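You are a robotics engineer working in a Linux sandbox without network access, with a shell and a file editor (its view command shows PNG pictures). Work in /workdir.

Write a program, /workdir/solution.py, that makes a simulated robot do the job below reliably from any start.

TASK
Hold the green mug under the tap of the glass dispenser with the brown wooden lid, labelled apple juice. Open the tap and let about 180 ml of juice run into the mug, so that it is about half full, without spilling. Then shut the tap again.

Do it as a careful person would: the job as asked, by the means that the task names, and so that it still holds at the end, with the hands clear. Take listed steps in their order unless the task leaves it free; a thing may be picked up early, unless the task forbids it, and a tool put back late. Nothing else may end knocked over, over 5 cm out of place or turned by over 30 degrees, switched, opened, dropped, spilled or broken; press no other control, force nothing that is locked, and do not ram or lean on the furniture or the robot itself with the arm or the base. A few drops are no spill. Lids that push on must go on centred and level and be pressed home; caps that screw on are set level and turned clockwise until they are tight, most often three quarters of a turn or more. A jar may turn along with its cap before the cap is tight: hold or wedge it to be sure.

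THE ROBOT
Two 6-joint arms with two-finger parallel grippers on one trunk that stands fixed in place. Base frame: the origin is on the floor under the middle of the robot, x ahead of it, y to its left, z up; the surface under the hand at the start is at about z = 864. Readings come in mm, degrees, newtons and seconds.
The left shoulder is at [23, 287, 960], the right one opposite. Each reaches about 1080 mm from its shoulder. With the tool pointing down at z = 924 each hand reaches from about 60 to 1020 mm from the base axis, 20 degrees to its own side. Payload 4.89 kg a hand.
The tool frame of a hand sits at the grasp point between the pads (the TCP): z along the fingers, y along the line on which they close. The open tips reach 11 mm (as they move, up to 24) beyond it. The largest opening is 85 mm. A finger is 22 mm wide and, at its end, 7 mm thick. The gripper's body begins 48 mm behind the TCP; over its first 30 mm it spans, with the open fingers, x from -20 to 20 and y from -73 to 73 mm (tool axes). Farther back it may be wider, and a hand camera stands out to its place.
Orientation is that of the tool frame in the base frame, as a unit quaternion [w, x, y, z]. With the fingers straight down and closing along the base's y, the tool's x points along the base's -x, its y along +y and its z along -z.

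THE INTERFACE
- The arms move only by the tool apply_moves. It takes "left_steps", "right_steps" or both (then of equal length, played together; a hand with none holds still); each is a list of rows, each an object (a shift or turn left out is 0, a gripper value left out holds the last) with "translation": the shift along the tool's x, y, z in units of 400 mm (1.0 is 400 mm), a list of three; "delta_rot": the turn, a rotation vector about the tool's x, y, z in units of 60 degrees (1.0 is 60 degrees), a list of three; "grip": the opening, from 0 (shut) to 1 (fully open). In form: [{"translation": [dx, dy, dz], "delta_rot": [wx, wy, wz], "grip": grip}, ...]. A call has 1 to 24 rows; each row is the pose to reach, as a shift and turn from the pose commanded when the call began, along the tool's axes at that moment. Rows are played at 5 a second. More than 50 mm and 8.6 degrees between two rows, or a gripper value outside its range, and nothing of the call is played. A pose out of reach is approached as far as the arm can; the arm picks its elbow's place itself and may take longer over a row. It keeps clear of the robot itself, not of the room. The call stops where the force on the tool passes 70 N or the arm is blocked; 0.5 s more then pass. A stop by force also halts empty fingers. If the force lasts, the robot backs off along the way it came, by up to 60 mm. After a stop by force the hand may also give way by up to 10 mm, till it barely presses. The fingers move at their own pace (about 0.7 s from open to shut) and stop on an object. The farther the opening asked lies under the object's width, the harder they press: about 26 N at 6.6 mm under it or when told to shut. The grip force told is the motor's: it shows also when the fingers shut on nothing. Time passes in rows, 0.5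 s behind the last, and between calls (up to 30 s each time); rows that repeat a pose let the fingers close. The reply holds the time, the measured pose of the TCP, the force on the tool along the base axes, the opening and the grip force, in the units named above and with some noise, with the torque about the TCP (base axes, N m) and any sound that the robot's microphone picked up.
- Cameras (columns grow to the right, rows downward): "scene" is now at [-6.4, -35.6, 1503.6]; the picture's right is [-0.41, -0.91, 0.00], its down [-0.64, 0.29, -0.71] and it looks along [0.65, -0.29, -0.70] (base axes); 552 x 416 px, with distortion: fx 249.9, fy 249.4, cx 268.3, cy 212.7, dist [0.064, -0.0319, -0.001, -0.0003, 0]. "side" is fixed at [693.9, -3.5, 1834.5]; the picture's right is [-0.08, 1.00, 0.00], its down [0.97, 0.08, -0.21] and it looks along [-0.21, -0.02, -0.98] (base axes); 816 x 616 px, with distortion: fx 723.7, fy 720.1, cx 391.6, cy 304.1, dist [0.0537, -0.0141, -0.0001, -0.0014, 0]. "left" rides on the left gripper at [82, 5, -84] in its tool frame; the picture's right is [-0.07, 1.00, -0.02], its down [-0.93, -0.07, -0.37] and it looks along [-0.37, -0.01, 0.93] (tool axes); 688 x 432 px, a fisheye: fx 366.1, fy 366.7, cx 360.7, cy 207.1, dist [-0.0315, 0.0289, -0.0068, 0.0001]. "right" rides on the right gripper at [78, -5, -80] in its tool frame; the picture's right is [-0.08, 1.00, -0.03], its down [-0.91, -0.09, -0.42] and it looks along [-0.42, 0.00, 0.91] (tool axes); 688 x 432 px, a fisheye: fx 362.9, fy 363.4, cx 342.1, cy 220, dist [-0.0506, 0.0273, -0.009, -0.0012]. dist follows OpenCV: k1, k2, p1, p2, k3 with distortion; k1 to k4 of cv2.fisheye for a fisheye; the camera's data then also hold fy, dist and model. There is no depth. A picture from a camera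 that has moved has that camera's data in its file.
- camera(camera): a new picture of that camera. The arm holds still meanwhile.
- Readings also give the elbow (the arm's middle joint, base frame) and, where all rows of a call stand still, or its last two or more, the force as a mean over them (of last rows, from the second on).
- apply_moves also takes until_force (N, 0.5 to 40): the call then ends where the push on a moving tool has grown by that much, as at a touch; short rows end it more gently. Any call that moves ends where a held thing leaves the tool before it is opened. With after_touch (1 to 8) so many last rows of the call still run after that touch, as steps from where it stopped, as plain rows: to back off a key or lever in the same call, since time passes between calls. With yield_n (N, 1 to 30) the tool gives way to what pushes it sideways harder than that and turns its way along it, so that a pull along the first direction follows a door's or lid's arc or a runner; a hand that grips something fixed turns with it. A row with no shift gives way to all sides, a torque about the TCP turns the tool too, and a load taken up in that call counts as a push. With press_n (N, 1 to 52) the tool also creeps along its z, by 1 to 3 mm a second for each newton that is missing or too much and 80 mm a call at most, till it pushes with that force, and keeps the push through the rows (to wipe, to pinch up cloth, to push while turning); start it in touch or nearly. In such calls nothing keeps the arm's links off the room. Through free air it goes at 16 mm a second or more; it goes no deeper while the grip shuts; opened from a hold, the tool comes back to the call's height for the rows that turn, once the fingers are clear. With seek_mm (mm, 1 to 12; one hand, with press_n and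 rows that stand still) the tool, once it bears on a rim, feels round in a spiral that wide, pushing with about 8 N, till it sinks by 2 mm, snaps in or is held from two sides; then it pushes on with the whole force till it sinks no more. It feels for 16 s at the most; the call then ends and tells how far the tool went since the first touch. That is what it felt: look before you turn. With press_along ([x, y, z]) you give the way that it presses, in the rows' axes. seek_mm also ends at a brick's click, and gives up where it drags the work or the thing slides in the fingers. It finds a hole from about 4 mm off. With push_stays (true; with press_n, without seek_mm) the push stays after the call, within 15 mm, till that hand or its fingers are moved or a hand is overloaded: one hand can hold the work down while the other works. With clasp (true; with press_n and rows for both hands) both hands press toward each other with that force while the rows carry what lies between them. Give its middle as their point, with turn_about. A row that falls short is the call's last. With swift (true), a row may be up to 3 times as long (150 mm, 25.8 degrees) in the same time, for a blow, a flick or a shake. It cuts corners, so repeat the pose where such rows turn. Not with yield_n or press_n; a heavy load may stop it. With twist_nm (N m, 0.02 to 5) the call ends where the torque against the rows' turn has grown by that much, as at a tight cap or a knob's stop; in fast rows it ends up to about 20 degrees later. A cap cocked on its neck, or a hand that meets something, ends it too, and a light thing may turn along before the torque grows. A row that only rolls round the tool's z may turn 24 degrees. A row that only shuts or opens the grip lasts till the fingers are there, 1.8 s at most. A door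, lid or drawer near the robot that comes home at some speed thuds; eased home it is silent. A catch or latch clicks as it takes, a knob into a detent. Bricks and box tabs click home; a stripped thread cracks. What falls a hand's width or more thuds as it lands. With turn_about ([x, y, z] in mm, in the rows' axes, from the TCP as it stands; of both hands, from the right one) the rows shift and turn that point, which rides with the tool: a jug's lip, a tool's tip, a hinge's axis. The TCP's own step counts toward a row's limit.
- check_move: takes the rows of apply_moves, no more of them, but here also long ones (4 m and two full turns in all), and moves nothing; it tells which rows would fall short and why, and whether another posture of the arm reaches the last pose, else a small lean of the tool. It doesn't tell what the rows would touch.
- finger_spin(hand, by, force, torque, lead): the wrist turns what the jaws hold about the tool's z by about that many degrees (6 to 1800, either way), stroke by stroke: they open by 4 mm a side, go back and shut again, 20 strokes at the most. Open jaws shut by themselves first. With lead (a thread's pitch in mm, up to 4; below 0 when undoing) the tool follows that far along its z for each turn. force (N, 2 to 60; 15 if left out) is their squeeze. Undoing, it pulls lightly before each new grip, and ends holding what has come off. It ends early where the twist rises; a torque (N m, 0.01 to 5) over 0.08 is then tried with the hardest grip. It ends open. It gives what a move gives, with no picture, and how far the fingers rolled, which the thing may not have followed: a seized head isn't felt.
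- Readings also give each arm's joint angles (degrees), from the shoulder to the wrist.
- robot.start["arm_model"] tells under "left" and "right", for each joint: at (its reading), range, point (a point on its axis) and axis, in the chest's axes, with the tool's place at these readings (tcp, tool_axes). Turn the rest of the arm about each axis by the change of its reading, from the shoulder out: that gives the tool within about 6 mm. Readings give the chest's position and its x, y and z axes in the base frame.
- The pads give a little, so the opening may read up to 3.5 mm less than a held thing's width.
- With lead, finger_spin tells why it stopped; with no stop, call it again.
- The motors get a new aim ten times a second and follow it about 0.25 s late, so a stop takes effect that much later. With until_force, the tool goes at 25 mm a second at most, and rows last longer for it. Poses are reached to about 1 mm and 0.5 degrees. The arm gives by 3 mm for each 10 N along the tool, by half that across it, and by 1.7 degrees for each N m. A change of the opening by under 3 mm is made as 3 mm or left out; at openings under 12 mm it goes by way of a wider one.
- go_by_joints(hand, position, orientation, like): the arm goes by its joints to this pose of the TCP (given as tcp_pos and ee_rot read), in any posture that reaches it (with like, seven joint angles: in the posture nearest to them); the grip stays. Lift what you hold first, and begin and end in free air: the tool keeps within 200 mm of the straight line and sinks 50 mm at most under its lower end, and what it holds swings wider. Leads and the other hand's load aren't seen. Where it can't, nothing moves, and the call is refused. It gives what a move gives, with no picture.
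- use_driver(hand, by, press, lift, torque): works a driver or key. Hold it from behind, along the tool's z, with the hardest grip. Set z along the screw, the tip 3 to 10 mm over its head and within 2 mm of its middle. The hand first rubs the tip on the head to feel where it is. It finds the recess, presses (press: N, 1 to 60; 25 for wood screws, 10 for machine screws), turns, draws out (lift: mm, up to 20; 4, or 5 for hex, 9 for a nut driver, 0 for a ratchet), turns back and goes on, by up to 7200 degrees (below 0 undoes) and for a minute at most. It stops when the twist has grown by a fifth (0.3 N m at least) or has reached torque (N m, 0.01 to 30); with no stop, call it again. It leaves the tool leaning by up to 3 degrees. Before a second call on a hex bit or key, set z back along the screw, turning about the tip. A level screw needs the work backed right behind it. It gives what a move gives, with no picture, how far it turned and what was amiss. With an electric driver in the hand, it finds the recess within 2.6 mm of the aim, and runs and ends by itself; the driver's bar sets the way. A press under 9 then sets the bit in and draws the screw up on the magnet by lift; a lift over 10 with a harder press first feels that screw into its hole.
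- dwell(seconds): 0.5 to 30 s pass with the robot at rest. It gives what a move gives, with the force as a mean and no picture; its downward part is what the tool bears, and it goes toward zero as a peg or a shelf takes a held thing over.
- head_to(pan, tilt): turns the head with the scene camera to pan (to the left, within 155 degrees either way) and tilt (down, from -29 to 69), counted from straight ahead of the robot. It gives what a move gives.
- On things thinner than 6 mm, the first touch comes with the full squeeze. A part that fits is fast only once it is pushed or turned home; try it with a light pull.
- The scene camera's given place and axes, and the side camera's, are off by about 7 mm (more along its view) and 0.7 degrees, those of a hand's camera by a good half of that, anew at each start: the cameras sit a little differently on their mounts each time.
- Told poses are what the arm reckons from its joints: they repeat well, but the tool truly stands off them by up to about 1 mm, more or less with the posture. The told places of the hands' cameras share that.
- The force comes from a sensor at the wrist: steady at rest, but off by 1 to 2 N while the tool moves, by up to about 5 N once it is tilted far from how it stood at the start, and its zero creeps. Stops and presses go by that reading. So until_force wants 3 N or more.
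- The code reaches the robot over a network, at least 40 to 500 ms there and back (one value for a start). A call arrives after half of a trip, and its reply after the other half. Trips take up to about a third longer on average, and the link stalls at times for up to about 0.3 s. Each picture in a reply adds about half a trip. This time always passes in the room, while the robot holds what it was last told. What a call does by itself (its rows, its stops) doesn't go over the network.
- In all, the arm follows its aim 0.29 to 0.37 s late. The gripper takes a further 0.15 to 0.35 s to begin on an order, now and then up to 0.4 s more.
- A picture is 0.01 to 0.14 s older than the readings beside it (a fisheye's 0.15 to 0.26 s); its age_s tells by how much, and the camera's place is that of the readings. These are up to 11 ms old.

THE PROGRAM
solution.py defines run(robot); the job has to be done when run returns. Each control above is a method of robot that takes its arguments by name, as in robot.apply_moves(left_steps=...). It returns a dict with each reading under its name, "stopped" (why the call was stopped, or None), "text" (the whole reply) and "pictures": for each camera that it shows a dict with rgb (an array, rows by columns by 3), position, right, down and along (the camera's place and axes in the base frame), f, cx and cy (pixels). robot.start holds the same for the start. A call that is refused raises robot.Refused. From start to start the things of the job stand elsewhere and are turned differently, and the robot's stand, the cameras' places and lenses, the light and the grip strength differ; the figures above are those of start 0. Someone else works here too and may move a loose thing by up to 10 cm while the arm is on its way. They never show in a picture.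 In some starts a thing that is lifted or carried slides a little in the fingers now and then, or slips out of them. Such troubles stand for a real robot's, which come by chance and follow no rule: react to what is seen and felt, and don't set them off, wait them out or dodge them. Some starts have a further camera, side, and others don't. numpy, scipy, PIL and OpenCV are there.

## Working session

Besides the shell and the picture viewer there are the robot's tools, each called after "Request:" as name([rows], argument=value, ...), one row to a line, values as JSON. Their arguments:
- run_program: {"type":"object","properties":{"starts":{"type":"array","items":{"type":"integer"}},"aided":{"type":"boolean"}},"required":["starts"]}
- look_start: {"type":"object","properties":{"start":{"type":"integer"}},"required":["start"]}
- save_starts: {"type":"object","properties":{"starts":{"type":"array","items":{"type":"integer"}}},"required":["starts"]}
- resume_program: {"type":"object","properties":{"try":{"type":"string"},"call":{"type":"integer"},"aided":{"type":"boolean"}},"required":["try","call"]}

Start 0 reads:
clock: 0.0
left_tcp_pos: [440.8, 175.4, 1236.9]
left_ee_rot: [0.0, 0.0, 1.0, 0.0]
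left_contact_force: [0.0, 0.0, 0.0]
left_ft_torque: [0.0, 0.0, 0.0]
left_gripper_width: 85.2
left_grasp_force: 0.2
left_joint angles: [15.5, -6.4, 0.0, 82.2, 75.7, 90.0, 15.5]
left_elbow: [12.0, 426.1, 1382.0]
right_tcp_pos: [476.0, -296.2, 1239.3]
right_ee_rot: [0.0, 0.0, 1.0, 0.0]
right_contact_force: [0.0, 0.0, 0.0]
right_ft_torque: [0.0, 0.0, 0.0]
right_gripper_width: 85.2
right_grasp_force: 0.1
right_joint angles: [-1.4, -8.9, 0.0, 83.9, 75.0, 90.0, -1.4]
right_elbow: [-5.9, -411.0, 1380.1]
chest position: [-0.1, 0.0, 960.2]
chest axes: [[1.0, 0.0, 0.0], [0.0, 1.0, 0.0], [0.0, 0.0, 1.0]]
head pan, tilt: [-24.1, 44.8]
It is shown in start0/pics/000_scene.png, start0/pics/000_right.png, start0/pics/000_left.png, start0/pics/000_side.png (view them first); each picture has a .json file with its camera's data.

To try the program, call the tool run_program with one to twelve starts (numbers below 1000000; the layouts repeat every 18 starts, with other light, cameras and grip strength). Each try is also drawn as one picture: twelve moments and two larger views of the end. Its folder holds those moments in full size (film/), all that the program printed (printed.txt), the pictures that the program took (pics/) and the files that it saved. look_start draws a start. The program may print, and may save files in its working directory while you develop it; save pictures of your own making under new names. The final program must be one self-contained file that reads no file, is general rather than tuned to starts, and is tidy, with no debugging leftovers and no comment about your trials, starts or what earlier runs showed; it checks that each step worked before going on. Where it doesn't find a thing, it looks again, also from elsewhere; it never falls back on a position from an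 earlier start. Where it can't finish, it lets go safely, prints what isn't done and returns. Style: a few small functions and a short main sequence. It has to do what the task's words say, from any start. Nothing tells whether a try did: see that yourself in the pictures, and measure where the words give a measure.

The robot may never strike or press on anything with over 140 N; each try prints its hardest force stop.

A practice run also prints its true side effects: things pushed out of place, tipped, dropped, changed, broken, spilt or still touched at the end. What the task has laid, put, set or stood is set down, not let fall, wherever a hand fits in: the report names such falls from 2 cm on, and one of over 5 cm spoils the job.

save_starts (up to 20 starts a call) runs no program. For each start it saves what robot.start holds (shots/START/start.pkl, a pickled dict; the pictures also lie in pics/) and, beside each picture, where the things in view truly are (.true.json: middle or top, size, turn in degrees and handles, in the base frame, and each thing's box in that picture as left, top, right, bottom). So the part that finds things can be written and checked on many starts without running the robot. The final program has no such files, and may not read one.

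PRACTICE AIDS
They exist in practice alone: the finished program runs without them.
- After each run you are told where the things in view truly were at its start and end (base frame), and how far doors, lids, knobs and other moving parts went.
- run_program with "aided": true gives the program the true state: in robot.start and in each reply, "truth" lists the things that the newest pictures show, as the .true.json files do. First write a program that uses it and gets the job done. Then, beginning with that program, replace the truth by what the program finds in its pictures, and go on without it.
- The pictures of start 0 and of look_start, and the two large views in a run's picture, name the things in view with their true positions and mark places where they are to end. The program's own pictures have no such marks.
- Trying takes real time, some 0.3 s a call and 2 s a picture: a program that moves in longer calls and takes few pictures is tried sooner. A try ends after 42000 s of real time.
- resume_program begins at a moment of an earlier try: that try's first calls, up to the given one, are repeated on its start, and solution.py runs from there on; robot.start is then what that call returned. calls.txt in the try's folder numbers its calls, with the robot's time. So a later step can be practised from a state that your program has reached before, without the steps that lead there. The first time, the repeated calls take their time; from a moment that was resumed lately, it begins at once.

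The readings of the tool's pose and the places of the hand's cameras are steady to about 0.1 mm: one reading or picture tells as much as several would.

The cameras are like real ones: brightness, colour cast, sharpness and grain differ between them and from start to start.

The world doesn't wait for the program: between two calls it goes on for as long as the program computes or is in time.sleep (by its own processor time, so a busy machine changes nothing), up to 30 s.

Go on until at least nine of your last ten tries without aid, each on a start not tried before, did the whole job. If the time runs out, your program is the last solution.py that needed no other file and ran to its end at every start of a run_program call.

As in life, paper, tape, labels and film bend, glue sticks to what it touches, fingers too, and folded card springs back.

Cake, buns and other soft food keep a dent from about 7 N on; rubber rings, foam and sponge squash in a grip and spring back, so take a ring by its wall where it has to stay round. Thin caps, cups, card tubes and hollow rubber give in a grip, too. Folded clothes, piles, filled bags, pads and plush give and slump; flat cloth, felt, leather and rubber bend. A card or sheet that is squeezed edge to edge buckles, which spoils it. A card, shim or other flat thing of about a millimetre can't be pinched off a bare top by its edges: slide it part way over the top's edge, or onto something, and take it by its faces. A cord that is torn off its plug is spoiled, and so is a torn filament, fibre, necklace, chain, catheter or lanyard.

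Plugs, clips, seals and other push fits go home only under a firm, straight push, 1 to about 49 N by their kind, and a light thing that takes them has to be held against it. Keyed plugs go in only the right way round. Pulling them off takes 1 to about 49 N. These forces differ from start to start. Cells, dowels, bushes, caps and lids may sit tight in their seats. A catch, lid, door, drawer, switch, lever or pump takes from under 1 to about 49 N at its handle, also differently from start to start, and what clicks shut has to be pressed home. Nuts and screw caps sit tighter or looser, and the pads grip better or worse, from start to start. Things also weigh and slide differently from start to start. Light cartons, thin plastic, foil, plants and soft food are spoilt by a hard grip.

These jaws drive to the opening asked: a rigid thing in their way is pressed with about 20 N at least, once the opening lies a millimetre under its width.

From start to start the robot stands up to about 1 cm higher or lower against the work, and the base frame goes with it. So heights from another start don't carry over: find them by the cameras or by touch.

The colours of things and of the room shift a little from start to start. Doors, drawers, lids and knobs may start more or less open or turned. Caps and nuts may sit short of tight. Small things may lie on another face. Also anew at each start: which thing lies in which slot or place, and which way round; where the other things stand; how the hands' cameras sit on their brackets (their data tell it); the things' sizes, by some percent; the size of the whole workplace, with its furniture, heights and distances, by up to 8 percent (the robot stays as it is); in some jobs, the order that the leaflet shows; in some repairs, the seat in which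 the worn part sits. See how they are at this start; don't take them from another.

```bash
cd /workdir; ls -laR . | head -50; for f in start0/pics/*.json; do echo $f; cat $f; echo; done; nproc; python3 -c "import cv2,scipy,numpy;print(cv2.__version__,scipy.__version__,numpy.__version__)"
```

```text
.:
total 16
drwxr-xr-x  4 agent agent 4096 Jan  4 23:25 .
drwxr-xr-x 22 root  root  4096 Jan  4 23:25 ..
drwxr-xr-x  2 agent agent 4096 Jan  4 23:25 pics
drwxr-xr-x  3 agent agent 4096 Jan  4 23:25 start0

./pics:
total 8
drwxr-xr-x 2 agent agent 4096 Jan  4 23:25 .
drwxr-xr-x 4 agent agent 4096 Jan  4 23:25 ..

./start0:
total 12
drwxr-xr-x 3 agent agent 4096 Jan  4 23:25 .
drwxr-xr-x 4 agent agent 4096 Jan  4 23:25 ..
drwxr-xr-x 2 agent agent 4096 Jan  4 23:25 pics

./start0/pics:
total 1880
drwxr-xr-x 2 agent agent   4096 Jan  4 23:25 .
drwxr-xr-x 3 agent agent   4096 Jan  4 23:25 ..
-rw-r--r-- 1 agent agent    273 Jan  1  1970 000_left.json
-rw-r--r-- 1 agent agent 398731 Jan  1  1970 000_left.png
-rw-r--r-- 1 agent agent    274 Jan  1  1970 000_right.json
-rw-r--r-- 1 agent agent 400945 Jan  1  1970 000_right.png
-rw-r--r-- 1 agent agent    274 Jan  1  1970 000_scene.json
-rw-r--r-- 1 agent agent 339989 Jan  1  1970 000_scene.png
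-rw-r--r-- 1 agent agent    275 Jan  1  1970 000_side.json
-rw-r--r-- 1 agent agent 751130 Jan  1  1970 000_side.png
start0/pics/000_left.json
{"position": [358.8, 180.9, 1320.2], "right": [0.0663, 0.9976, 0.0205], "down": [0.9275, -0.0692, 0.3675], "along": [0.368, -0.0054, -0.9298], "f": 366.1, "cx": 360.7, "cy": 207.1, "fy": 366.7, "dist": [-0.0315, 0.0289, -0.0068, 0.0001], "model": "fisheye", "age_s": 0.216}
start0/pics/000_right.json
{"position": [399.5, -301.6, 1318.5], "right": [0.0815, 0.9961, 0.0347], "down": [0.9047, -0.0886, 0.4167], "along": [0.418, -0.0026, -0.9084], "f": 362.9, "cx": 342.1, "cy": 220.0, "fy": 363.4, "dist": [-0.0506, 0.0273, -0.009, -0.0012], "model": "fisheye", "age_s": 0.251}
start0/pics/000_scene.json
{"position": [-6.4, -35.6, 1503.6], "right": [-0.4082, -0.9129, 0.0], "down": [-0.6433, 0.2876, -0.7095], "along": [0.6477, -0.2896, -0.7047], "f": 249.9, "cx": 268.3, "cy": 212.7, "fy": 249.4, "dist": [0.064, -0.0319, -0.001, -0.0003, 0], "model": "radial", "age_s": 0.117}
start0/pics/000_side.json
{"position": [693.9, -3.5, 1834.5], "right": [-0.0822, 0.9966, 0.0], "down": [0.9734, 0.0802, -0.2147], "along": [-0.2139, -0.0176, -0.9767], "f": 723.7, "cx": 391.6, "cy": 304.1, "fy": 720.1, "dist": [0.0537, -0.0141, -0.0001, -0.0014, 0], "model": "radial", "age_s": 0.134}
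2
4.12.0 1.16.1 2.3.5
```

View /workdir/start0/pics/000_scene.png

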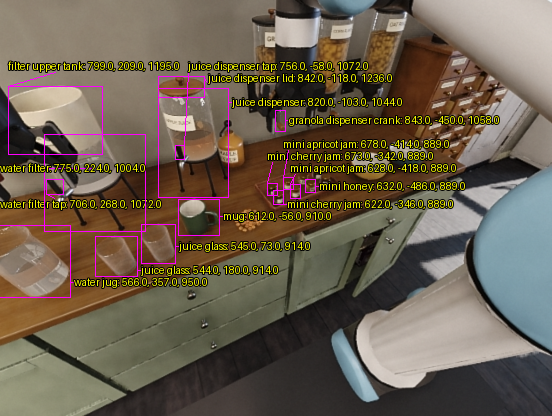

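View /workdir/start0/pics/000_right.png

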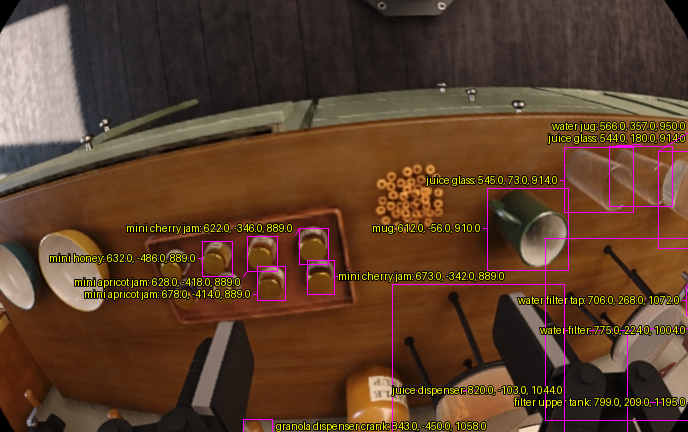

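View /workdir/start0/pics/000_left.png

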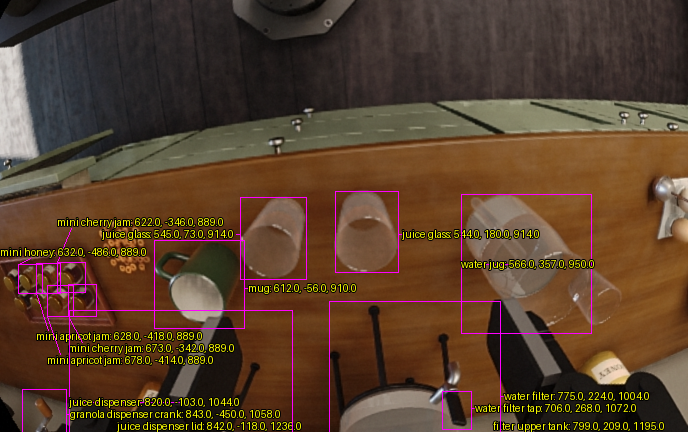

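View /workdir/start0/pics/000_side.png

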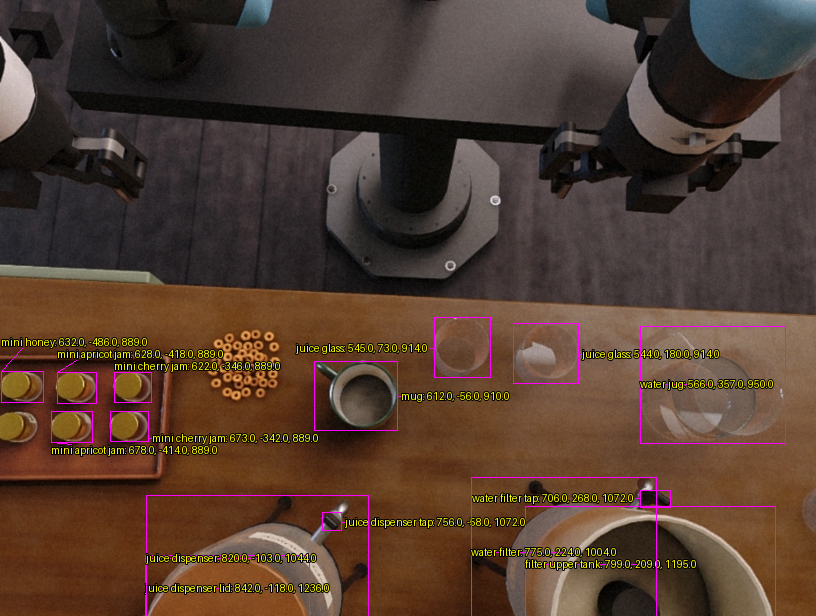

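Request:
save_starts(starts=[0,1,2,3,4,5,6,7,8,9,10,11,12,13,14,15,16,17])

```text
shots/0: start.pkl, pics/000_scene.true.json, pics/000_right.true.json, pics/000_left.true.json, pics/000_side.true.json
shots/1: start.pkl, pics/000_scene.true.json, pics/000_right.true.json, pics/000_left.true.json, pics/000_side.true.json
shots/2: start.pkl, pics/000_scene.true.json, pics/000_right.true.json, pics/000_left.true.json, pics/000_side.true.json
shots/3: start.pkl, pics/000_scene.true.json, pics/000_right.true.json, pics/000_left.true.json, pics/000_side.true.json
shots/4: start.pkl, pics/000_scene.true.json, pics/000_right.true.json, pics/000_left.true.json, pics/000_side.true.json
shots/5: start.pkl, pics/000_scene.true.json, pics/000_right.true.json, pics/000_left.true.json, pics/000_side.true.json
shots/6: start.pkl, pics/000_scene.true.json, pics/000_right.true.json, pics/000_left.true.json, pics/000_side.true.json
shots/7: start.pkl, pics/000_scene.true.json, pics/000_right.true.json, pics/000_left.true.json, pics/000_side.true.json
shots/8: start.pkl, pics/000_scene.true.json, pics/000_right.true.json, pics/000_left.true.json, pics/000_side.true.json
shots/9: start.pkl, pics/000_scene.true.json, pics/000_right.true.json, pics/000_left.true.json, pics/000_side.true.json
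shots/10: start.pkl, pics/000_scene.true.json, pics/000_right.true.json, pics/000_left.true.json, pics/000_side.true.json
shots/11: start.pkl, pics/000_scene.true.json, pics/000_right.true.json, pics/000_left.true.json, pics/000_side.true.json
shots/12: start.pkl, pics/000_scene.true.json, pics/000_right.true.json, pics/000_left.true.json, pics/000_side.true.json
shots/13: start.pkl, pics/000_scene.true.json, pics/000_right.true.json, pics/000_left.true.json, pics/000_side.true.json
shots/14: start.pkl, pics/000_scene.true.json, pics/000_right.true.json, pics/000_left.true.json, pics/000_side.true.json
shots/15: start.pkl, pics/000_scene.true.json, pics/000_right.true.json, pics/000_left.true.json, pics/000_side.true.json
shots/16: start.pkl, pics/000_scene.true.json, pics/000_right.true.json, pics/000_left.true.json, pics/000_side.true.json
shots/17: start.pkl, pics/000_scene.true.json, pics/000_right.true.json, pics/000_left.true.json, pics/000_side.true.json
```

```bash
cd /workdir; ls shots/0 shots/0/pics; cat shots/0/pics/000_scene.true.json; python3 -c "
import pickle
d=pickle.load(open('shots/0/start.pkl','rb'))
for k,v in d.items():
    if k!='pictures': print(k,v)
for k,v in d['pictures'].items(): print(k,{a:b for a,b in v.items() if a!='rgb'})
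"
```

```text
shots/0:
pics
start.pkl

shots/0/pics:
000_left.json
000_left.png
000_left.true.json
000_right.json
000_right.png
000_right.true.json
000_scene.json
000_scene.png
000_scene.true.json
000_side.json
000_side.png
000_side.true.json
{"time_s": 0.0, "things": [{"name": "mug", "centre": [612.0, -56.0, 910.0], "size": [108.0, 90.0, 92.0], "yaw": -85.0, "tilt": 0, "foot_top_z": [864.0, 956.0], "handles": [[579.0, -104.0, 917.0]], "box": [178, 199, 219, 235]}, {"name": "water filter tap", "centre": [706.0, 268.0, 1072.0], "handles": [[706.0, 268.0, 1079.0]], "moves": "turns", "axis": [-0.54, -0.84, 0.0], "pivot": [706.0, 268.0, 1049.0], "now": 0.0, "shut_open": [0.0, 60.0], "box": [46, 179, 63, 194]}, {"name": "juice glass", "centre": [544.0, 180.0, 914.0], "size": [68.0, 65.0, 100.0], "yaw": -150.0, "tilt": 0, "foot_top_z": [864.0, 965.0], "box": [95, 236, 137, 276]}, {"name": "juice glass", "centre": [545.0, 73.0, 914.0], "size": [68.0, 65.0, 100.0], "yaw": -129.0, "tilt": 0, "foot_top_z": [864.0, 965.0], "box": [141, 224, 175, 263]}, {"name": "filter upper tank", "centre": [799.0, 209.0, 1195.0], "size": [166.0, 166.0, 118.0], "yaw": -123.0, "tilt": 0, "foot_top_z": [1136.0, 1254.0], "box": [8, 86, 102, 154]}, {"name": "water jug", "centre": [566.0, 357.0, 950.0], "size": [151.0, 102.0, 171.0], "yaw": -138.0, "tilt": 0, "foot_top_z": [864.0, 1035.0], "handles": [[516.0, 312.0, 966.0]], "box": [-24, 225, 70, 297]}, {"name": "mini cherry jam", "centre": [622.0, -346.0, 889.0], "size": [38.0, 38.0, 38.0], "yaw": -68.0, "tilt": 0, "foot_top_z": [870.0, 908.0], "box": [273, 190, 283, 204]}, {"name": "mini apricot jam", "centre": [628.0, -418.0, 889.0], "size": [38.0, 38.0, 38.0], "yaw": -85.0, "tilt": 0, "foot_top_z": [870.0, 908.0], "box": [290, 184, 300, 198]}, {"name":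 "juice dispenser tap", "centre": [756.0, -58.0, 1072.0], "handles": [[756.0, -58.0, 1079.0]], "moves": "turns", "axis": [-0.58, -0.82, 0.0], "pivot": [756.0, -58.0, 1049.0], "now": 0.0, "shut_open": [0.0, 60.0], "box": [175, 145, 184, 159]}, {"name": "mini cherry jam", "centre": [673.0, -342.0, 889.0], "size": [38.0, 38.0, 38.0], "yaw": -68.0, "tilt": 0, "foot_top_z": [870.0, 908.0], "box": [267, 183, 277, 195]}, {"name": "juice dispenser lid", "centre": [842.0, -118.0, 1236.0], "size": [132.0, 132.0, 36.0], "yaw": -125.0, "tilt": 0, "foot_top_z": [1218.0, 1254.0], "handles": [[842.0, -118.0, 1250.0]], "box": [158, 76, 204, 97]}, {"name": "water filter", "centre": [775.0, 224.0, 1004.0], "size": [170.0, 214.0, 281.0], "yaw": -123.0, "tilt": 0, "foot_top_z": [864.0, 1144.0], "box": [44, 134, 145, 231]}, {"name": "mini apricot jam", "centre": [678.0, -414.0, 889.0], "size": [38.0, 38.0, 38.0], "yaw": -102.0, "tilt": 0, "foot_top_z": [870.0, 908.0], "box": [283, 177, 293, 189]}, {"name": "mini honey", "centre": [632.0, -486.0, 889.0], "size": [38.0, 38.0, 38.0], "yaw": -60.0, "tilt": 0, "foot_top_z": [870.0, 908.0], "box": [305, 179, 315, 192]}, {"name": "granola dispenser crank", "centre": [843.0, -450.0, 1058.0], "handles": [[831.0, -450.0, 1045.0]], "moves": "turns", "axis": [1.0, 0.03, 0.0], "pivot": [866.0, -449.0, 1086.0], "now": 0.0, "shut_open": [0.0, 360.0], "box": [275, 110, 285, 131]}, {"name": "juice dispenser", "centre": [820.0, -103.0, 1044.0], "size": [165.0, 206.0, 361.0], "yaw": -125.0, "tilt": 0, "foot_top_z": [864.0, 1224.0], "box": [158, 88, 228, 197]}]}stopped None
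text clock: 0.0
left_tcp_pos: [440.8, 175.4, 1236.9]
left_ee_rot: [0.0, 0.0, 1.0, 0.0]
left_contact_force: [0.0, 0.0, 0.0]
left_ft_torque: [0.0, 0.0, 0.0]
left_gripper_width: 85.2
left_grasp_force: 0.2
left_joint angles: [15.5, -6.4, 0.0, 82.2, 75.7, 90.0, 15.5]
left_elbow: [12.0, 426.1, 1382.0]
right_tcp_pos: [476.0, -296.2, 1239.3]
right_ee_rot: [0.0, 0.0, 1.0, 0.0]
right_contact_force: [0.0, 0.0, 0.0]
right_ft_torque: [0.0, 0.0, 0.0]
right_gripper_width: 85.2
right_grasp_force: 0.1
right_joint angles: [-1.4, -8.9, 0.0, 83.9, 75.0, 90.0, -1.4]
right_elbow: [-5.9, -411.0, 1380.1]
chest position: [-0.1, 0.0, 960.2]
chest axes: [[1.0, 0.0, 0.0], [0.0, 1.0, 0.0], [0.0, 0.0, 1.0]]
head pan, tilt: [-24.1, 44.8]
clock 0.0
left_tcp_pos [440.8, 175.4, 1236.9]
left_ee_rot [0.0, 0.0, 1.0, 0.0]
left_contact_force [0.0, 0.0, 0.0]
left_ft_torque [0.0, 0.0, 0.0]
left_gripper_width 85.2
left_grasp_force 0.2
left_joint angles [15.5, -6.4, 0.0, 82.2, 75.7, 90.0, 15.5]
left_elbow [12.0, 426.1, 1382.0]
right_tcp_pos [476.0, -296.2, 1239.3]
right_ee_rot [0.0, 0.0, 1.0, 0.0]
right_contact_force [0.0, 0.0, 0.0]
right_ft_torque [0.0, 0.0, 0.0]
right_gripper_width 85.2
right_grasp_force 0.1
right_joint angles [-1.4, -8.9, 0.0, 83.9, 75.0, 90.0, -1.4]
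right_elbow [-5.9, -411.0, 1380.1]
chest position [-0.1, 0.0, 960.2]
chest axes [[1.0, 0.0, 0.0], [0.0, 1.0, 0.0], [0.0, 0.0, 1.0]]
head pan, tilt [-24.1, 44.8]
arm_model {'left': {'at': [15.49, -6.44, 0.0, 82.18, 75.74, 90.0, 15.5], 'range': [[-170.0, 170.0], [-95.0, 112.0], [0.0, 0.0], [2.0, 164.0], [-66.0, 273.0], [-170.0, 170.0], [-175.0, 175.0]], 'point': [[60.0, 420.0, 0.0], [23.1, 287.0, 0.0], [23.1, 287.0, 0.0], [12.2, 426.0, 422.3], [378.3, 324.5, 518.8], [344.4, 202.1, 518.8], [440.8, 175.4, 418.8]], 'axis': [[0.0, 0.0, -1.0], [0.2671, 0.9637, 0.0], [0.0, 0.0, 0.0], [0.2671, 0.9637, 0.0], [-0.2671, -0.9637, 0.0], [0.9637, -0.2671, 0.0], [0.0, 0.0, 1.0]], 'slides': [False, False, False, False, False, False, False], 'tcp': [440.8, 175.4, 276.8], 'tool_axes': [[-1.0, -0.0002, 0.0], [-0.0002, 1.0, 0.0], [0.0, 0.0, -1.0]]}, 'right': {'at': [-1.39, -8.92, 0.0, 83.93, 75.04, 90.03, -1.4], 'range': [[-170.0, 170.0], [-95.0, 112.0], [0.0, 0.0], [2.0, 164.0], [-66.0, 273.0], [-170.0, 170.0], [-175.0, 175.0]], 'point': [[60.0, -420.0, 0.0], [63.3, -282.0, 0.0], [63.3, -282.0, 0.0], [-5.7, -411.4, 419.9], [372.9, -420.6, 521.2], [376.0, -293.6, 521.2], [476.0, -296.1, 421.3]], 'axis': [[0.0, 0.0, 1.0], [0.0242, 0.9997, 0.0], [0.0, 0.0, 0.0], [0.0242, 0.9997, 0.0], [-0.0242, -0.9997, 0.0], [-0.9997, 0.0242, -0.0004], [0.0004, -0.0005, -1.0]], 'slides': [False, False, False, False, False, False, False], 'tcp': [476.0, -296.2, 279.2], 'tool_axes': [[-1.0, -0.0002, -0.0004], [-0.0002, 1.0, -0.0005], [0.0004, -0.0005, -1.0]]}}
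scene {'position': array([  -6.4,  -35.6, 1503.6]), 'right': array([-0.4082, -0.9129,  0.    ]), 'down': array([-0.6433,  0.2876, -0.7095]), 'along': array([ 0.6477, -0.2896, -0.7047]), 'f': 249.9, 'cx': 268.3, 'cy': 212.7, 'fy': 249.4, 'dist': array([ 0.064 , -0.0319, -0.001 , -0.0003,  0.    ]), 'model': 'radial', 'age_s': 0.117}
right {'position': array([ 399.5, -301.6, 1318.5]), 'right': array([0.0815, 0.9961, 0.0347]), 'down': array([ 0.9047, -0.0886,  0.4167]), 'along': array([ 0.418 , -0.0026, -0.9084]), 'f': 362.9, 'cx': 342.1, 'cy': 220.0, 'fy': 363.4, 'dist': array([-0.0506,  0.0273, -0.009 , -0.0012]), 'model': 'fisheye', 'age_s': 0.251}
left {'position': array([ 358.8,  180.9, 1320.2]), 'right': array([0.0663, 0.9976, 0.0205]), 'down': array([ 0.9275, -0.0692,  0.3675]), 'along': array([ 0.368 , -0.0054, -0.9298]), 'f': 366.1, 'cx': 360.7, 'cy': 207.1, 'fy': 366.7, 'dist': array([-0.0315,  0.0289, -0.0068,  0.0001]), 'model': 'fisheye', 'age_s': 0.216}
side {'position': array([ 693.9,   -3.5, 1834.5]), 'right': array([-0.0822,  0.9966,  0.    ]), 'down': array([ 0.9734,  0.0802, -0.2147]), 'along': array([-0.2139, -0.0176, -0.9767]), 'f': 723.7, 'cx': 391.6, 'cy': 304.1, 'fy': 720.1, 'dist': array([ 0.0537, -0.0141, -0.0001, -0.0014,  0.    ]), 'model': 'radial', 'age_s': 0.134}
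```

```bash
cd /workdir; cat > summ.py <<'E'
import pickle,json,glob,sys,numpy as np,cv2
def things(s):
    T={}
    for f in glob.glob(f'shots/{s}/pics/*.true.json'):
        for t in json.load(open(f))['things']:
            T[(t['name'],tuple(t['centre']))]=t
    return list(T.values())
if __name__=='__main__':
  ims=[]
  for s in range(18):
    d=pickle.load(open(f'shots/{s}/start.pkl','rb'))
    print('==',s,list(d['pictures']),d['left_tcp_pos'],d['right_tcp_pos'],d['head pan, tilt'],d['chest position'])
    for t in sorted(things(s),key=lambda t:t['name']):
        if t['name'].startswith('mini') or 'upper' in t['name'] or 'crank' in t['name']: continue
        print('   ',t['name'],t['centre'],t.get('size',''),t.get('yaw',''),t.get('foot_top_z',''),t.get('handles',''),t.get('pivot',''),t.get('axis',''),t.get('now',''),t.get('shut_open',''))
    im=d['pictures']['scene']['rgb'][:,:,::-1].copy(); cv2.putText(im,str(s),(5,25),0,1,(0,255,255),2); ims.append(cv2.resize(im,(552,416)))
  for k in range(2):
    cv2.imwrite(f'pics/all{k}.png',np.vstack([np.hstack(ims[k*9+i*3:k*9+i*3+3]) for i in range(3)]))
E
python3 summ.py
```

```text
== 0 ['scene', 'right', 'left', 'side'] [440.8, 175.4, 1236.9] [476.0, -296.2, 1239.3] [-24.1, 44.8] [-0.1, 0.0, 960.2]
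    juice dispenser [820.0, -103.0, 1044.0] [165.0, 206.0, 361.0] -125.0 [864.0, 1224.0]     
    juice dispenser lid [842.0, -118.0, 1236.0] [132.0, 132.0, 36.0] -125.0 [1218.0, 1254.0] [[842.0, -118.0, 1250.0]]    
    juice dispenser tap [756.0, -58.0, 1072.0]    [[756.0, -58.0, 1079.0]] [756.0, -58.0, 1049.0] [-0.58, -0.82, 0.0] 0.0 [0.0, 60.0]
    juice glass [544.0, 180.0, 914.0] [68.0, 65.0, 100.0] -150.0 [864.0, 965.0]     
    juice glass [545.0, 73.0, 914.0] [68.0, 65.0, 100.0] -129.0 [864.0, 965.0]     
    mug [612.0, -56.0, 910.0] [108.0, 90.0, 92.0] -85.0 [864.0, 956.0] [[579.0, -104.0, 917.0]]    
    water filter [775.0, 224.0, 1004.0] [170.0, 214.0, 281.0] -123.0 [864.0, 1144.0]     
    water filter tap [706.0, 268.0, 1072.0]    [[706.0, 268.0, 1079.0]] [706.0, 268.0, 1049.0] [-0.54, -0.84, 0.0] 0.0 [0.0, 60.0]
    water jug [566.0, 357.0, 950.0] [151.0, 102.0, 171.0] -138.0 [864.0, 1035.0] [[516.0, 312.0, 966.0]]    
== 1 ['scene', 'right', 'left', 'side'] [376.5, 95.0, 1272.9] [345.8, -176.3, 1301.2] [13.4, 54.3] [-0.0, -0.0, 960.2]
    juice dispenser lid [745.0, -61.0, 1223.0] [132.0, 132.0, 36.0] -97.0 [1205.0, 1241.0] [[745.0, -61.0, 1237.0]]    
    juice dispenser tap [640.0, -49.0, 1059.0]    [[640.0, -49.0, 1066.0]] [640.0, -49.0, 1036.0] [-0.11, -0.99, 0.0] 0.0 [0.0, 60.0]
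    juice glass [474.0, 155.0, 901.0] [68.0, 65.0, 100.0] 148.0 [851.0, 951.0]     
    juice glass [461.0, 250.0, 901.0] [68.0, 65.0, 100.0] 178.0 [851.0, 951.0]     
    mug [546.0, -29.0, 897.0] [108.0, 90.0, 92.0] 12.0 [851.0, 943.0] [[597.0, -56.0, 904.0]]    
    water filter [685.0, 222.0, 991.0] [170.0, 214.0, 281.0] -148.0 [850.0, 1131.0]     
    water filter tap [641.0, 291.0, 1059.0]    [[641.0, 291.0, 1066.0]] [641.0, 291.0, 1036.0] [-0.85, -0.53, 0.0] 0.0 [0.0, 60.0]
== 2 ['scene', 'right', 'left', 'side'] [445.9, 161.3, 1252.8] [477.1, -294.2, 1206.3] [-27.0, 50.5] [0.1, 0.1, 960.0]
    jam tray [439.0, -331.0, 862.0] [300.0, 160.0, 20.0] -104.0 [852.0, 872.0]     
    juice dispenser [657.0, -43.0, 1032.0] [165.0, 206.0, 361.0] -88.0 [851.0, 1212.0]     
    juice dispenser lid [684.0, -42.0, 1224.0] [132.0, 132.0, 36.0] -88.0 [1206.0, 1242.0] [[684.0, -42.0, 1238.0]]    
    juice dispenser tap [579.0, -46.0, 1059.0]    [[579.0, -46.0, 1067.0]] [579.0, -46.0, 1037.0] [0.03, -1.0, 0.0] 0.0 [0.0, 60.0]
    maple syrup pump [771.0, -194.0, 1029.0]    [[788.0, -191.0, 1038.0]]  [0.0, 0.0, -1.0] -0.0 [0.0, 13.0]
    mug [475.0, -92.0, 898.0] [108.0, 90.0, 92.0] -21.0 [852.0, 944.0] [[503.0, -142.0, 904.0]]    
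    water filter [618.0, 238.0, 992.0] [170.0, 214.0, 281.0] -87.0 [851.0, 1132.0]     
    water filter tap [536.0, 234.0, 1059.0]    [[536.0, 234.0, 1067.0]] [536.0, 234.0, 1037.0] [0.06, -1.0, 0.0] 0.0 [0.0, 60.0]
== 3 ['scene', 'right', 'left', 'side'] [426.2, 208.2, 1259.6] [381.8, -70.1, 1226.6] [-8.2, 30.2] [-0.1, -0.1, 960.2]
    juice glass [653.0, 168.0, 902.0] [68.0, 65.0, 100.0] -144.0 [851.0, 952.0]     
    juice glass [669.0, 263.0, 902.0] [68.0, 65.0, 100.0] -160.0 [851.0, 952.0]     
    mug [661.0, 62.0, 898.0] [108.0, 90.0, 92.0] -135.0 [851.0, 944.0] [[603.0, 55.0, 904.0]]    
== 4 ['scene', 'right', 'left', 'side'] [383.7, 54.7, 1259.0] [457.5, -431.1, 1201.1] [-27.0, 30.1] [-0.0, -0.0, 960.1]
    mug [619.0, -255.0, 898.0] [108.0, 90.0, 92.0] 13.0 [852.0, 944.0] [[671.0, -281.0, 905.0]]    
    water jug [647.0, 150.0, 938.0] [151.0, 102.0, 171.0] -134.0 [852.0, 1023.0] [[600.0, 102.0, 954.0]]    
== 5 ['scene', 'right', 'left', 'side'] [358.4, 149.0, 1268.5] [504.5, -243.9, 1214.7] [22.2, 46.3] [0.1, -0.1, 960.0]
    granola dispenser lid [636.0, -366.0, 1368.0] [128.0, 128.0, 36.0] -93.0 [1350.0, 1386.0] [[636.0, -366.0, 1381.0]]    
    juice dispenser [593.0, -9.0, 1045.0] [165.0, 206.0, 361.0] -132.0 [865.0, 1226.0]     
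    juice dispenser lid [613.0, -27.0, 1238.0] [132.0, 132.0, 36.0] -132.0 [1220.0, 1256.0] [[613.0, -27.0, 1252.0]]    
    juice dispenser tap [535.0, 43.0, 1073.0]    [[535.0, 43.0, 1081.0]] [535.0, 43.0, 1051.0] [-0.67, -0.74, 0.0] 0.0 [0.0, 60.0]
    juice glass [373.0, 120.0, 916.0] [68.0, 65.0, 100.0] -153.0 [866.0, 966.0]     
    maple syrup crock [667.0, -178.0, 937.0] [108.0, 108.0, 142.0] -86.0 [866.0, 1008.0]     
    maple syrup pump [650.0, -180.0, 1043.0]    [[667.0, -178.0, 1052.0]]  [0.0, 0.0, -1.0] -0.0 [0.0, 13.0]
    mug [386.0, -12.0, 912.0] [108.0, 90.0, 92.0] 18.0 [866.0, 958.0] [[440.0, -32.0, 918.0]]    
    water filter [545.0, 328.0, 1005.0] [170.0, 214.0, 281.0] -141.0 [865.0, 1146.0]     
    water filter tap [493.0, 392.0, 1073.0]    [[493.0, 392.0, 1081.0]] [493.0, 392.0, 1051.0] [-0.78, -0.62, 0.0] 0.0 [0.0, 60.0]
== 6 ['scene', 'right', 'left', 'side'] [488.7, 274.3, 1254.1] [377.9, -89.1, 1257.6] [16.4, 37.4] [-0.0, -0.1, 959.8]
    juice glass [684.0, 232.0, 916.0] [68.0, 65.0, 100.0] 177.0 [866.0, 967.0]     
    juice glass [696.0, 351.0, 916.0] [68.0, 65.0, 100.0] 179.0 [866.0, 967.0]     
    mug [798.0, 185.0, 912.0] [108.0, 90.0, 92.0] 97.0 [866.0, 958.0] [[828.0, 234.0, 919.0]]    
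== 7 ['scene', 'right', 'left', 'side'] [444.1, 166.8, 1232.9] [446.8, -159.4, 1228.7] [10.1, 43.5] [0.2, 0.0, 960.0]
    granola dispenser lid [773.0, -305.0, 1360.0] [128.0, 128.0, 36.0] -83.0 [1342.0, 1378.0] [[773.0, -305.0, 1374.0]]    
    juice dispenser [652.0, 37.0, 1038.0] [165.0, 206.0, 361.0] -133.0 [858.0, 1218.0]     
    juice dispenser lid [671.0, 19.0, 1231.0] [132.0, 132.0, 36.0] -133.0 [1213.0, 1249.0] [[671.0, 19.0, 1244.0]]    
    juice dispenser tap [595.0, 91.0, 1066.0]    [[595.0, 91.0, 1073.0]] [595.0, 91.0, 1043.0] [-0.68, -0.73, 0.0] 0.0 [0.0, 60.0]
    juice glass [352.0, 172.0, 909.0] [68.0, 65.0, 100.0] 127.0 [858.0, 959.0]     
    juice glass [371.0, 69.0, 909.0] [68.0, 65.0, 100.0] -177.0 [858.0, 959.0]     
    mug [392.0, -83.0, 905.0] [108.0, 90.0, 92.0] -112.0 [858.0, 951.0] [[341.0, -111.0, 911.0]]    
    water filter [566.0, 310.0, 998.0] [170.0, 214.0, 281.0] -119.0 [858.0, 1139.0]     
    water filter tap [494.0, 350.0, 1066.0]    [[494.0, 350.0, 1073.0]] [494.0, 350.0, 1043.0] [-0.48, -0.88, 0.0] 0.0 [0.0, 60.0]
== 8 ['scene', 'right', 'left', 'side'] [352.5, 161.8, 1293.1] [357.6, -149.6, 1322.1] [-5.0, 43.8] [-0.1, -0.1, 959.8]
    granola dispenser lid [714.0, -354.0, 1368.0] [128.0, 128.0, 36.0] -90.0 [1350.0, 1386.0] [[714.0, -354.0, 1382.0]]    
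    juice dispenser [645.0, -3.0, 1046.0] [165.0, 206.0, 361.0] -104.0 [866.0, 1226.0]     
    juice dispenser lid [671.0, -10.0, 1239.0] [132.0, 132.0, 36.0] -104.0 [1221.0, 1257.0] [[671.0, -10.0, 1252.0]]    
    juice dispenser tap [569.0, 15.0, 1074.0]    [[569.0, 15.0, 1081.0]] [569.0, 15.0, 1051.0] [-0.24, -0.97, 0.0] 0.0 [0.0, 60.0]
    juice glass [360.0, 154.0, 917.0] [68.0, 65.0, 100.0] 131.0 [866.0, 967.0]     
    juice glass [362.0, 47.0, 917.0] [68.0, 65.0, 100.0] -145.0 [866.0, 967.0]     
    mug [375.0, -75.0, 913.0] [108.0, 90.0, 92.0] 147.0 [866.0, 959.0] [[357.0, -20.0, 919.0]]    
    water filter [600.0, 271.0, 1006.0] [170.0, 214.0, 281.0] -104.0 [866.0, 1147.0]     
    water filter tap [520.0, 292.0, 1074.0]    [[520.0, 292.0, 1081.0]] [520.0, 292.0, 1051.0] [-0.25, -0.97, 0.0] 0.0 [0.0, 60.0]
== 9 ['scene', 'right', 'left', 'side'] [495.2, 262.8, 1227.7] [343.9, -180.6, 1303.6] [-5.2, 49.3] [-0.0, -0.1, 960.1]
    juice dispenser [738.0, -42.0, 1043.0] [165.0, 206.0, 361.0] -131.0 [863.0, 1224.0]     
    juice dispenser lid [758.0, -59.0, 1236.0] [132.0, 132.0, 36.0] -131.0 [1218.0, 1254.0] [[758.0, -59.0, 1249.0]]    
    juice dispenser tap [679.0, 9.0, 1071.0]    [[679.0, 9.0, 1079.0]] [679.0, 9.0, 1049.0] [-0.65, -0.76, 0.0] 0.0 [0.0, 60.0]
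    juice glass [476.0, 277.0, 914.0] [68.0, 65.0, 100.0] -148.0 [864.0, 964.0]     
    juice glass [470.0, 157.0, 914.0] [68.0, 65.0, 100.0] 132.0 [864.0, 964.0]     
    mug [450.0, -17.0, 910.0] [108.0, 90.0, 92.0] 19.0 [864.0, 956.0] [[505.0, -37.0, 916.0]]    
    water filter [696.0, 311.0, 1003.0] [170.0, 214.0, 281.0] -114.0 [863.0, 1144.0]     
    water filter tap [620.0, 344.0, 1071.0]    [[620.0, 344.0, 1079.0]] [620.0, 344.0, 1049.0] [-0.4, -0.92, 0.0] 0.0 [0.0, 60.0]
    water jug [486.0, 426.0, 949.0] [151.0, 102.0, 171.0] -139.0 [864.0, 1034.0] [[435.0, 383.0, 966.0]]    
== 10 ['scene', 'right', 'left', 'side'] [448.3, 336.2, 1230.8] [379.0, -82.7, 1238.0] [32.8, 46.6] [-0.2, -0.0, 959.8]
    juice dispenser [723.0, 223.0, 1047.0] [165.0, 206.0, 361.0] -23.0 [866.0, 1227.0]     
    juice dispenser lid [733.0, 248.0, 1239.0] [132.0, 132.0, 36.0] -23.0 [1221.0, 1257.0] [[733.0, 248.0, 1253.0]]    
    juice dispenser tap [692.0, 151.0, 1075.0]    [[692.0, 151.0, 1082.0]] [692.0, 151.0, 1052.0] [0.92, -0.4, 0.0] 0.0 [0.0, 60.0]
    juice glass [421.0, 371.0, 917.0] [68.0, 65.0, 100.0] -168.0 [867.0, 967.0]     
    juice glass [401.0, 478.0, 917.0] [68.0, 65.0, 100.0] 132.0 [867.0, 967.0]     
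    mug [448.0, 150.0, 913.0] [108.0, 90.0, 92.0] 63.0 [867.0, 959.0] [[500.0, 173.0, 920.0]]    
    water filter [651.0, 573.0, 1007.0] [170.0, 214.0, 281.0] -39.0 [866.0, 1147.0]     
    water filter tap [599.0, 509.0, 1075.0]    [[599.0, 509.0, 1082.0]] [599.0, 509.0, 1052.0] [0.78, -0.63, 0.0] 0.0 [0.0, 60.0]
== 11 ['scene', 'right', 'left', 'side'] [346.5, 174.6, 1308.6] [524.3, -198.8, 1203.1] [-1.8, 26.5] [0.0, 0.1, 960.0]
    jam tray [637.0, -309.0, 868.0] [300.0, 160.0, 20.0] -157.0 [858.0, 878.0]     
    juice dispenser tap [935.0, -151.0, 1065.0]    [[935.0, -151.0, 1073.0]] [935.0, -151.0, 1043.0] [-0.31, -0.95, 0.0] 0.0 [0.0, 60.0]
    mug [867.0, 123.0, 904.0] [108.0, 90.0, 92.0] 131.0 [858.0, 950.0] [[865.0, 180.0, 910.0]]    
== 12 ['scene', 'right', 'left', 'side'] [387.5, 22.0, 1258.5] [384.1, -408.4, 1299.5] [-21.4, 53.2] [0.1, 0.1, 959.8]
    granola dispenser lid [700.0, -611.0, 1367.0] [128.0, 128.0, 36.0] -95.0 [1349.0, 1385.0] [[700.0, -611.0, 1381.0]]    
    juice dispenser [652.0, -240.0, 1045.0] [165.0, 206.0, 361.0] -120.0 [864.0, 1225.0]     
    juice dispenser lid [675.0, -253.0, 1237.0] [132.0, 132.0, 36.0] -120.0 [1219.0, 1255.0] [[675.0, -253.0, 1251.0]]    
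    juice dispenser tap [584.0, -201.0, 1072.0]    [[584.0, -201.0, 1080.0]] [584.0, -201.0, 1050.0] [-0.5, -0.87, 0.0] 0.0 [0.0, 60.0]
    juice glass [402.0, 15.0, 915.0] [68.0, 65.0, 100.0] -172.0 [865.0, 965.0]     
    juice glass [385.0, -84.0, 915.0] [68.0, 65.0, 100.0] -174.0 [865.0, 965.0]     
    mug [437.0, -208.0, 911.0] [108.0, 90.0, 92.0] 145.0 [865.0, 957.0] [[422.0, -152.0, 917.0]]    
    water filter [677.0, 109.0, 1005.0] [170.0, 214.0, 281.0] -111.0 [864.0, 1145.0]     
    water filter tap [600.0, 138.0, 1072.0]    [[600.0, 138.0, 1080.0]] [600.0, 138.0, 1050.0] [-0.35, -0.94, 0.0] 0.0 [0.0, 60.0]
    water jug [440.0, 228.0, 950.0] [151.0, 102.0, 171.0] -145.0 [865.0, 1036.0] [[385.0, 189.0, 967.0]]    
== 13 ['scene', 'right', 'left', 'side'] [412.2, 234.0, 1265.3] [512.2, -281.5, 1229.2] [7.4, 50.8] [-0.0, -0.0, 960.1]
    granola dispenser lid [777.0, -305.0, 1354.0] [128.0, 128.0, 36.0] -86.0 [1336.0, 1372.0] [[777.0, -305.0, 1367.0]]    
    jam tray [517.0, -306.0, 862.0] [300.0, 160.0, 20.0] -48.0 [852.0, 872.0]     
    juice dispenser lid [715.0, 43.0, 1224.0] [132.0, 132.0, 36.0] -90.0 [1206.0, 1242.0] [[715.0, 43.0, 1238.0]]    
    juice dispenser tap [610.0, 43.0, 1059.0]    [[610.0, 43.0, 1067.0]] [610.0, 43.0, 1037.0] [0.0, -1.0, 0.0] 0.0 [0.0, 60.0]
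    mug [454.0, 94.0, 898.0] [108.0, 90.0, 92.0] 130.0 [852.0, 944.0] [[454.0, 152.0, 904.0]]    
    water filter [650.0, 363.0, 991.0] [170.0, 214.0, 281.0] -131.0 [851.0, 1132.0]     
    water filter tap [587.0, 417.0, 1059.0]    [[587.0, 417.0, 1067.0]] [587.0, 417.0, 1037.0] [-0.65, -0.76, 0.0] 0.0 [0.0, 60.0]
== 14 ['scene', 'right', 'left', 'side'] [507.8, 237.1, 1211.2] [356.1, -154.5, 1312.1] [-15.7, 50.7] [-0.0, -0.0, 960.0]
    juice dispenser [667.0, 25.0, 1045.0] [165.0, 206.0, 361.0] -43.0 [864.0, 1225.0]     
    juice dispenser lid [686.0, 45.0, 1237.0] [132.0, 132.0, 36.0] -43.0 [1219.0, 1255.0] [[686.0, 45.0, 1251.0]]    
    juice dispenser tap [614.0, -32.0, 1073.0]    [[614.0, -32.0, 1080.0]] [614.0, -32.0, 1050.0] [0.73, -0.69, 0.0] 0.0 [0.0, 60.0]
    juice glass [412.0, 238.0, 915.0] [68.0, 65.0, 100.0] -157.0 [865.0, 965.0]     
    juice glass [396.0, 329.0, 915.0] [68.0, 65.0, 100.0] -133.0 [865.0, 965.0]     
    mug [449.0, 20.0, 911.0] [108.0, 90.0, 92.0] -52.0 [865.0, 957.0] [[448.0, -38.0, 918.0]]    
    water filter [715.0, 326.0, 1005.0] [170.0, 214.0, 281.0] -87.0 [864.0, 1145.0]     
    water filter tap [633.0, 322.0, 1073.0]    [[633.0, 322.0, 1080.0]] [633.0, 322.0, 1050.0] [0.05, -1.0, 0.0] 0.0 [0.0, 60.0]
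    water jug [422.0, 545.0, 950.0] [151.0, 102.0, 171.0] -129.0 [865.0, 1036.0] [[380.0, 493.0, 967.0]]    
== 15 ['scene', 'right', 'left', 'side'] [359.2, 309.1, 1300.5] [386.5, -32.5, 1187.2] [10.8, 53.1] [0.0, -0.1, 960.1]
    granola dispenser lid [734.0, -71.0, 1363.0] [128.0, 128.0, 36.0] -87.0 [1345.0, 1381.0] [[734.0, -71.0, 1377.0]]    
    jam tray [437.0, -81.0, 871.0] [300.0, 160.0, 20.0] -68.0 [861.0, 881.0]     
    juice dispenser [638.0, 280.0, 1041.0] [165.0, 206.0, 361.0] -28.0 [861.0, 1221.0]     
    juice dispenser lid [650.0, 304.0, 1233.0] [132.0, 132.0, 36.0] -28.0 [1215.0, 1251.0] [[650.0, 304.0, 1247.0]]    
    juice dispenser tap [601.0, 211.0, 1069.0]    [[601.0, 211.0, 1076.0]] [601.0, 211.0, 1046.0] [0.88, -0.47, 0.0] 0.0 [0.0, 60.0]
    mug [432.0, 151.0, 907.0] [108.0, 90.0, 92.0] 6.0 [861.0, 953.0] [[481.0, 119.0, 914.0]]    
    water filter tap [510.0, 570.0, 1069.0]    [[510.0, 570.0, 1076.0]] [510.0, 570.0, 1046.0] [0.23, -0.97, 0.0] 0.0 [0.0, 60.0]
== 16 ['scene', 'right', 'left', 'side'] [473.4, 299.4, 1248.6] [365.9, -128.8, 1256.8] [7.7, 22.1] [-0.1, 0.0, 959.9]
    juice glass [689.0, 146.0, 903.0] [68.0, 65.0, 100.0] -168.0 [853.0, 953.0]     
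    mug [908.0, -24.0, 899.0] [108.0, 90.0, 92.0] -141.0 [853.0, 945.0] [[850.0, -24.0, 906.0]]    
    water jug [586.0, 363.0, 938.0] [151.0, 102.0, 171.0] -99.0 [853.0, 1024.0] [[575.0, 296.0, 955.0]]    
== 17 ['scene', 'right', 'left', 'side'] [518.7, 213.3, 1214.8] [443.9, -166.9, 1253.8] [-24.7, 56.0] [0.1, -0.0, 959.9]
    granola dispenser lid [774.0, -353.0, 1356.0] [128.0, 128.0, 36.0] -87.0 [1338.0, 1374.0] [[774.0, -353.0, 1370.0]]    
    juice dispenser [674.0, -16.0, 1034.0] [165.0, 206.0, 361.0] -105.0 [853.0, 1214.0]     
    juice dispenser lid [699.0, -23.0, 1226.0] [132.0, 132.0, 36.0] -105.0 [1208.0, 1244.0] [[699.0, -23.0, 1240.0]]    
    juice dispenser tap [598.0, 5.0, 1062.0]    [[598.0, 5.0, 1069.0]] [598.0, 5.0, 1039.0] [-0.26, -0.97, 0.0] 0.0 [0.0, 60.0]
    juice glass [495.0, 208.0, 904.0] [68.0, 65.0, 100.0] 143.0 [854.0, 954.0]     
    juice glass [501.0, 108.0, 904.0] [68.0, 65.0, 100.0] -133.0 [854.0, 954.0]     
    mug [359.0, -46.0, 900.0] [108.0, 90.0, 92.0] 117.0 [854.0, 946.0] [[372.0, 10.0, 907.0]]    
    water filter [647.0, 265.0, 994.0] [170.0, 214.0, 281.0] -119.0 [853.0, 1134.0]     
    water filter tap [575.0, 305.0, 1062.0]    [[575.0, 305.0, 1069.0]] [575.0, 305.0, 1039.0] [-0.49, -0.87, 0.0] 0.0 [0.0, 60.0]
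    water jug [408.0, 446.0, 940.0] [151.0, 102.0, 171.0] -137.0 [854.0, 1025.0] [[359.0, 400.0, 956.0]]    
```

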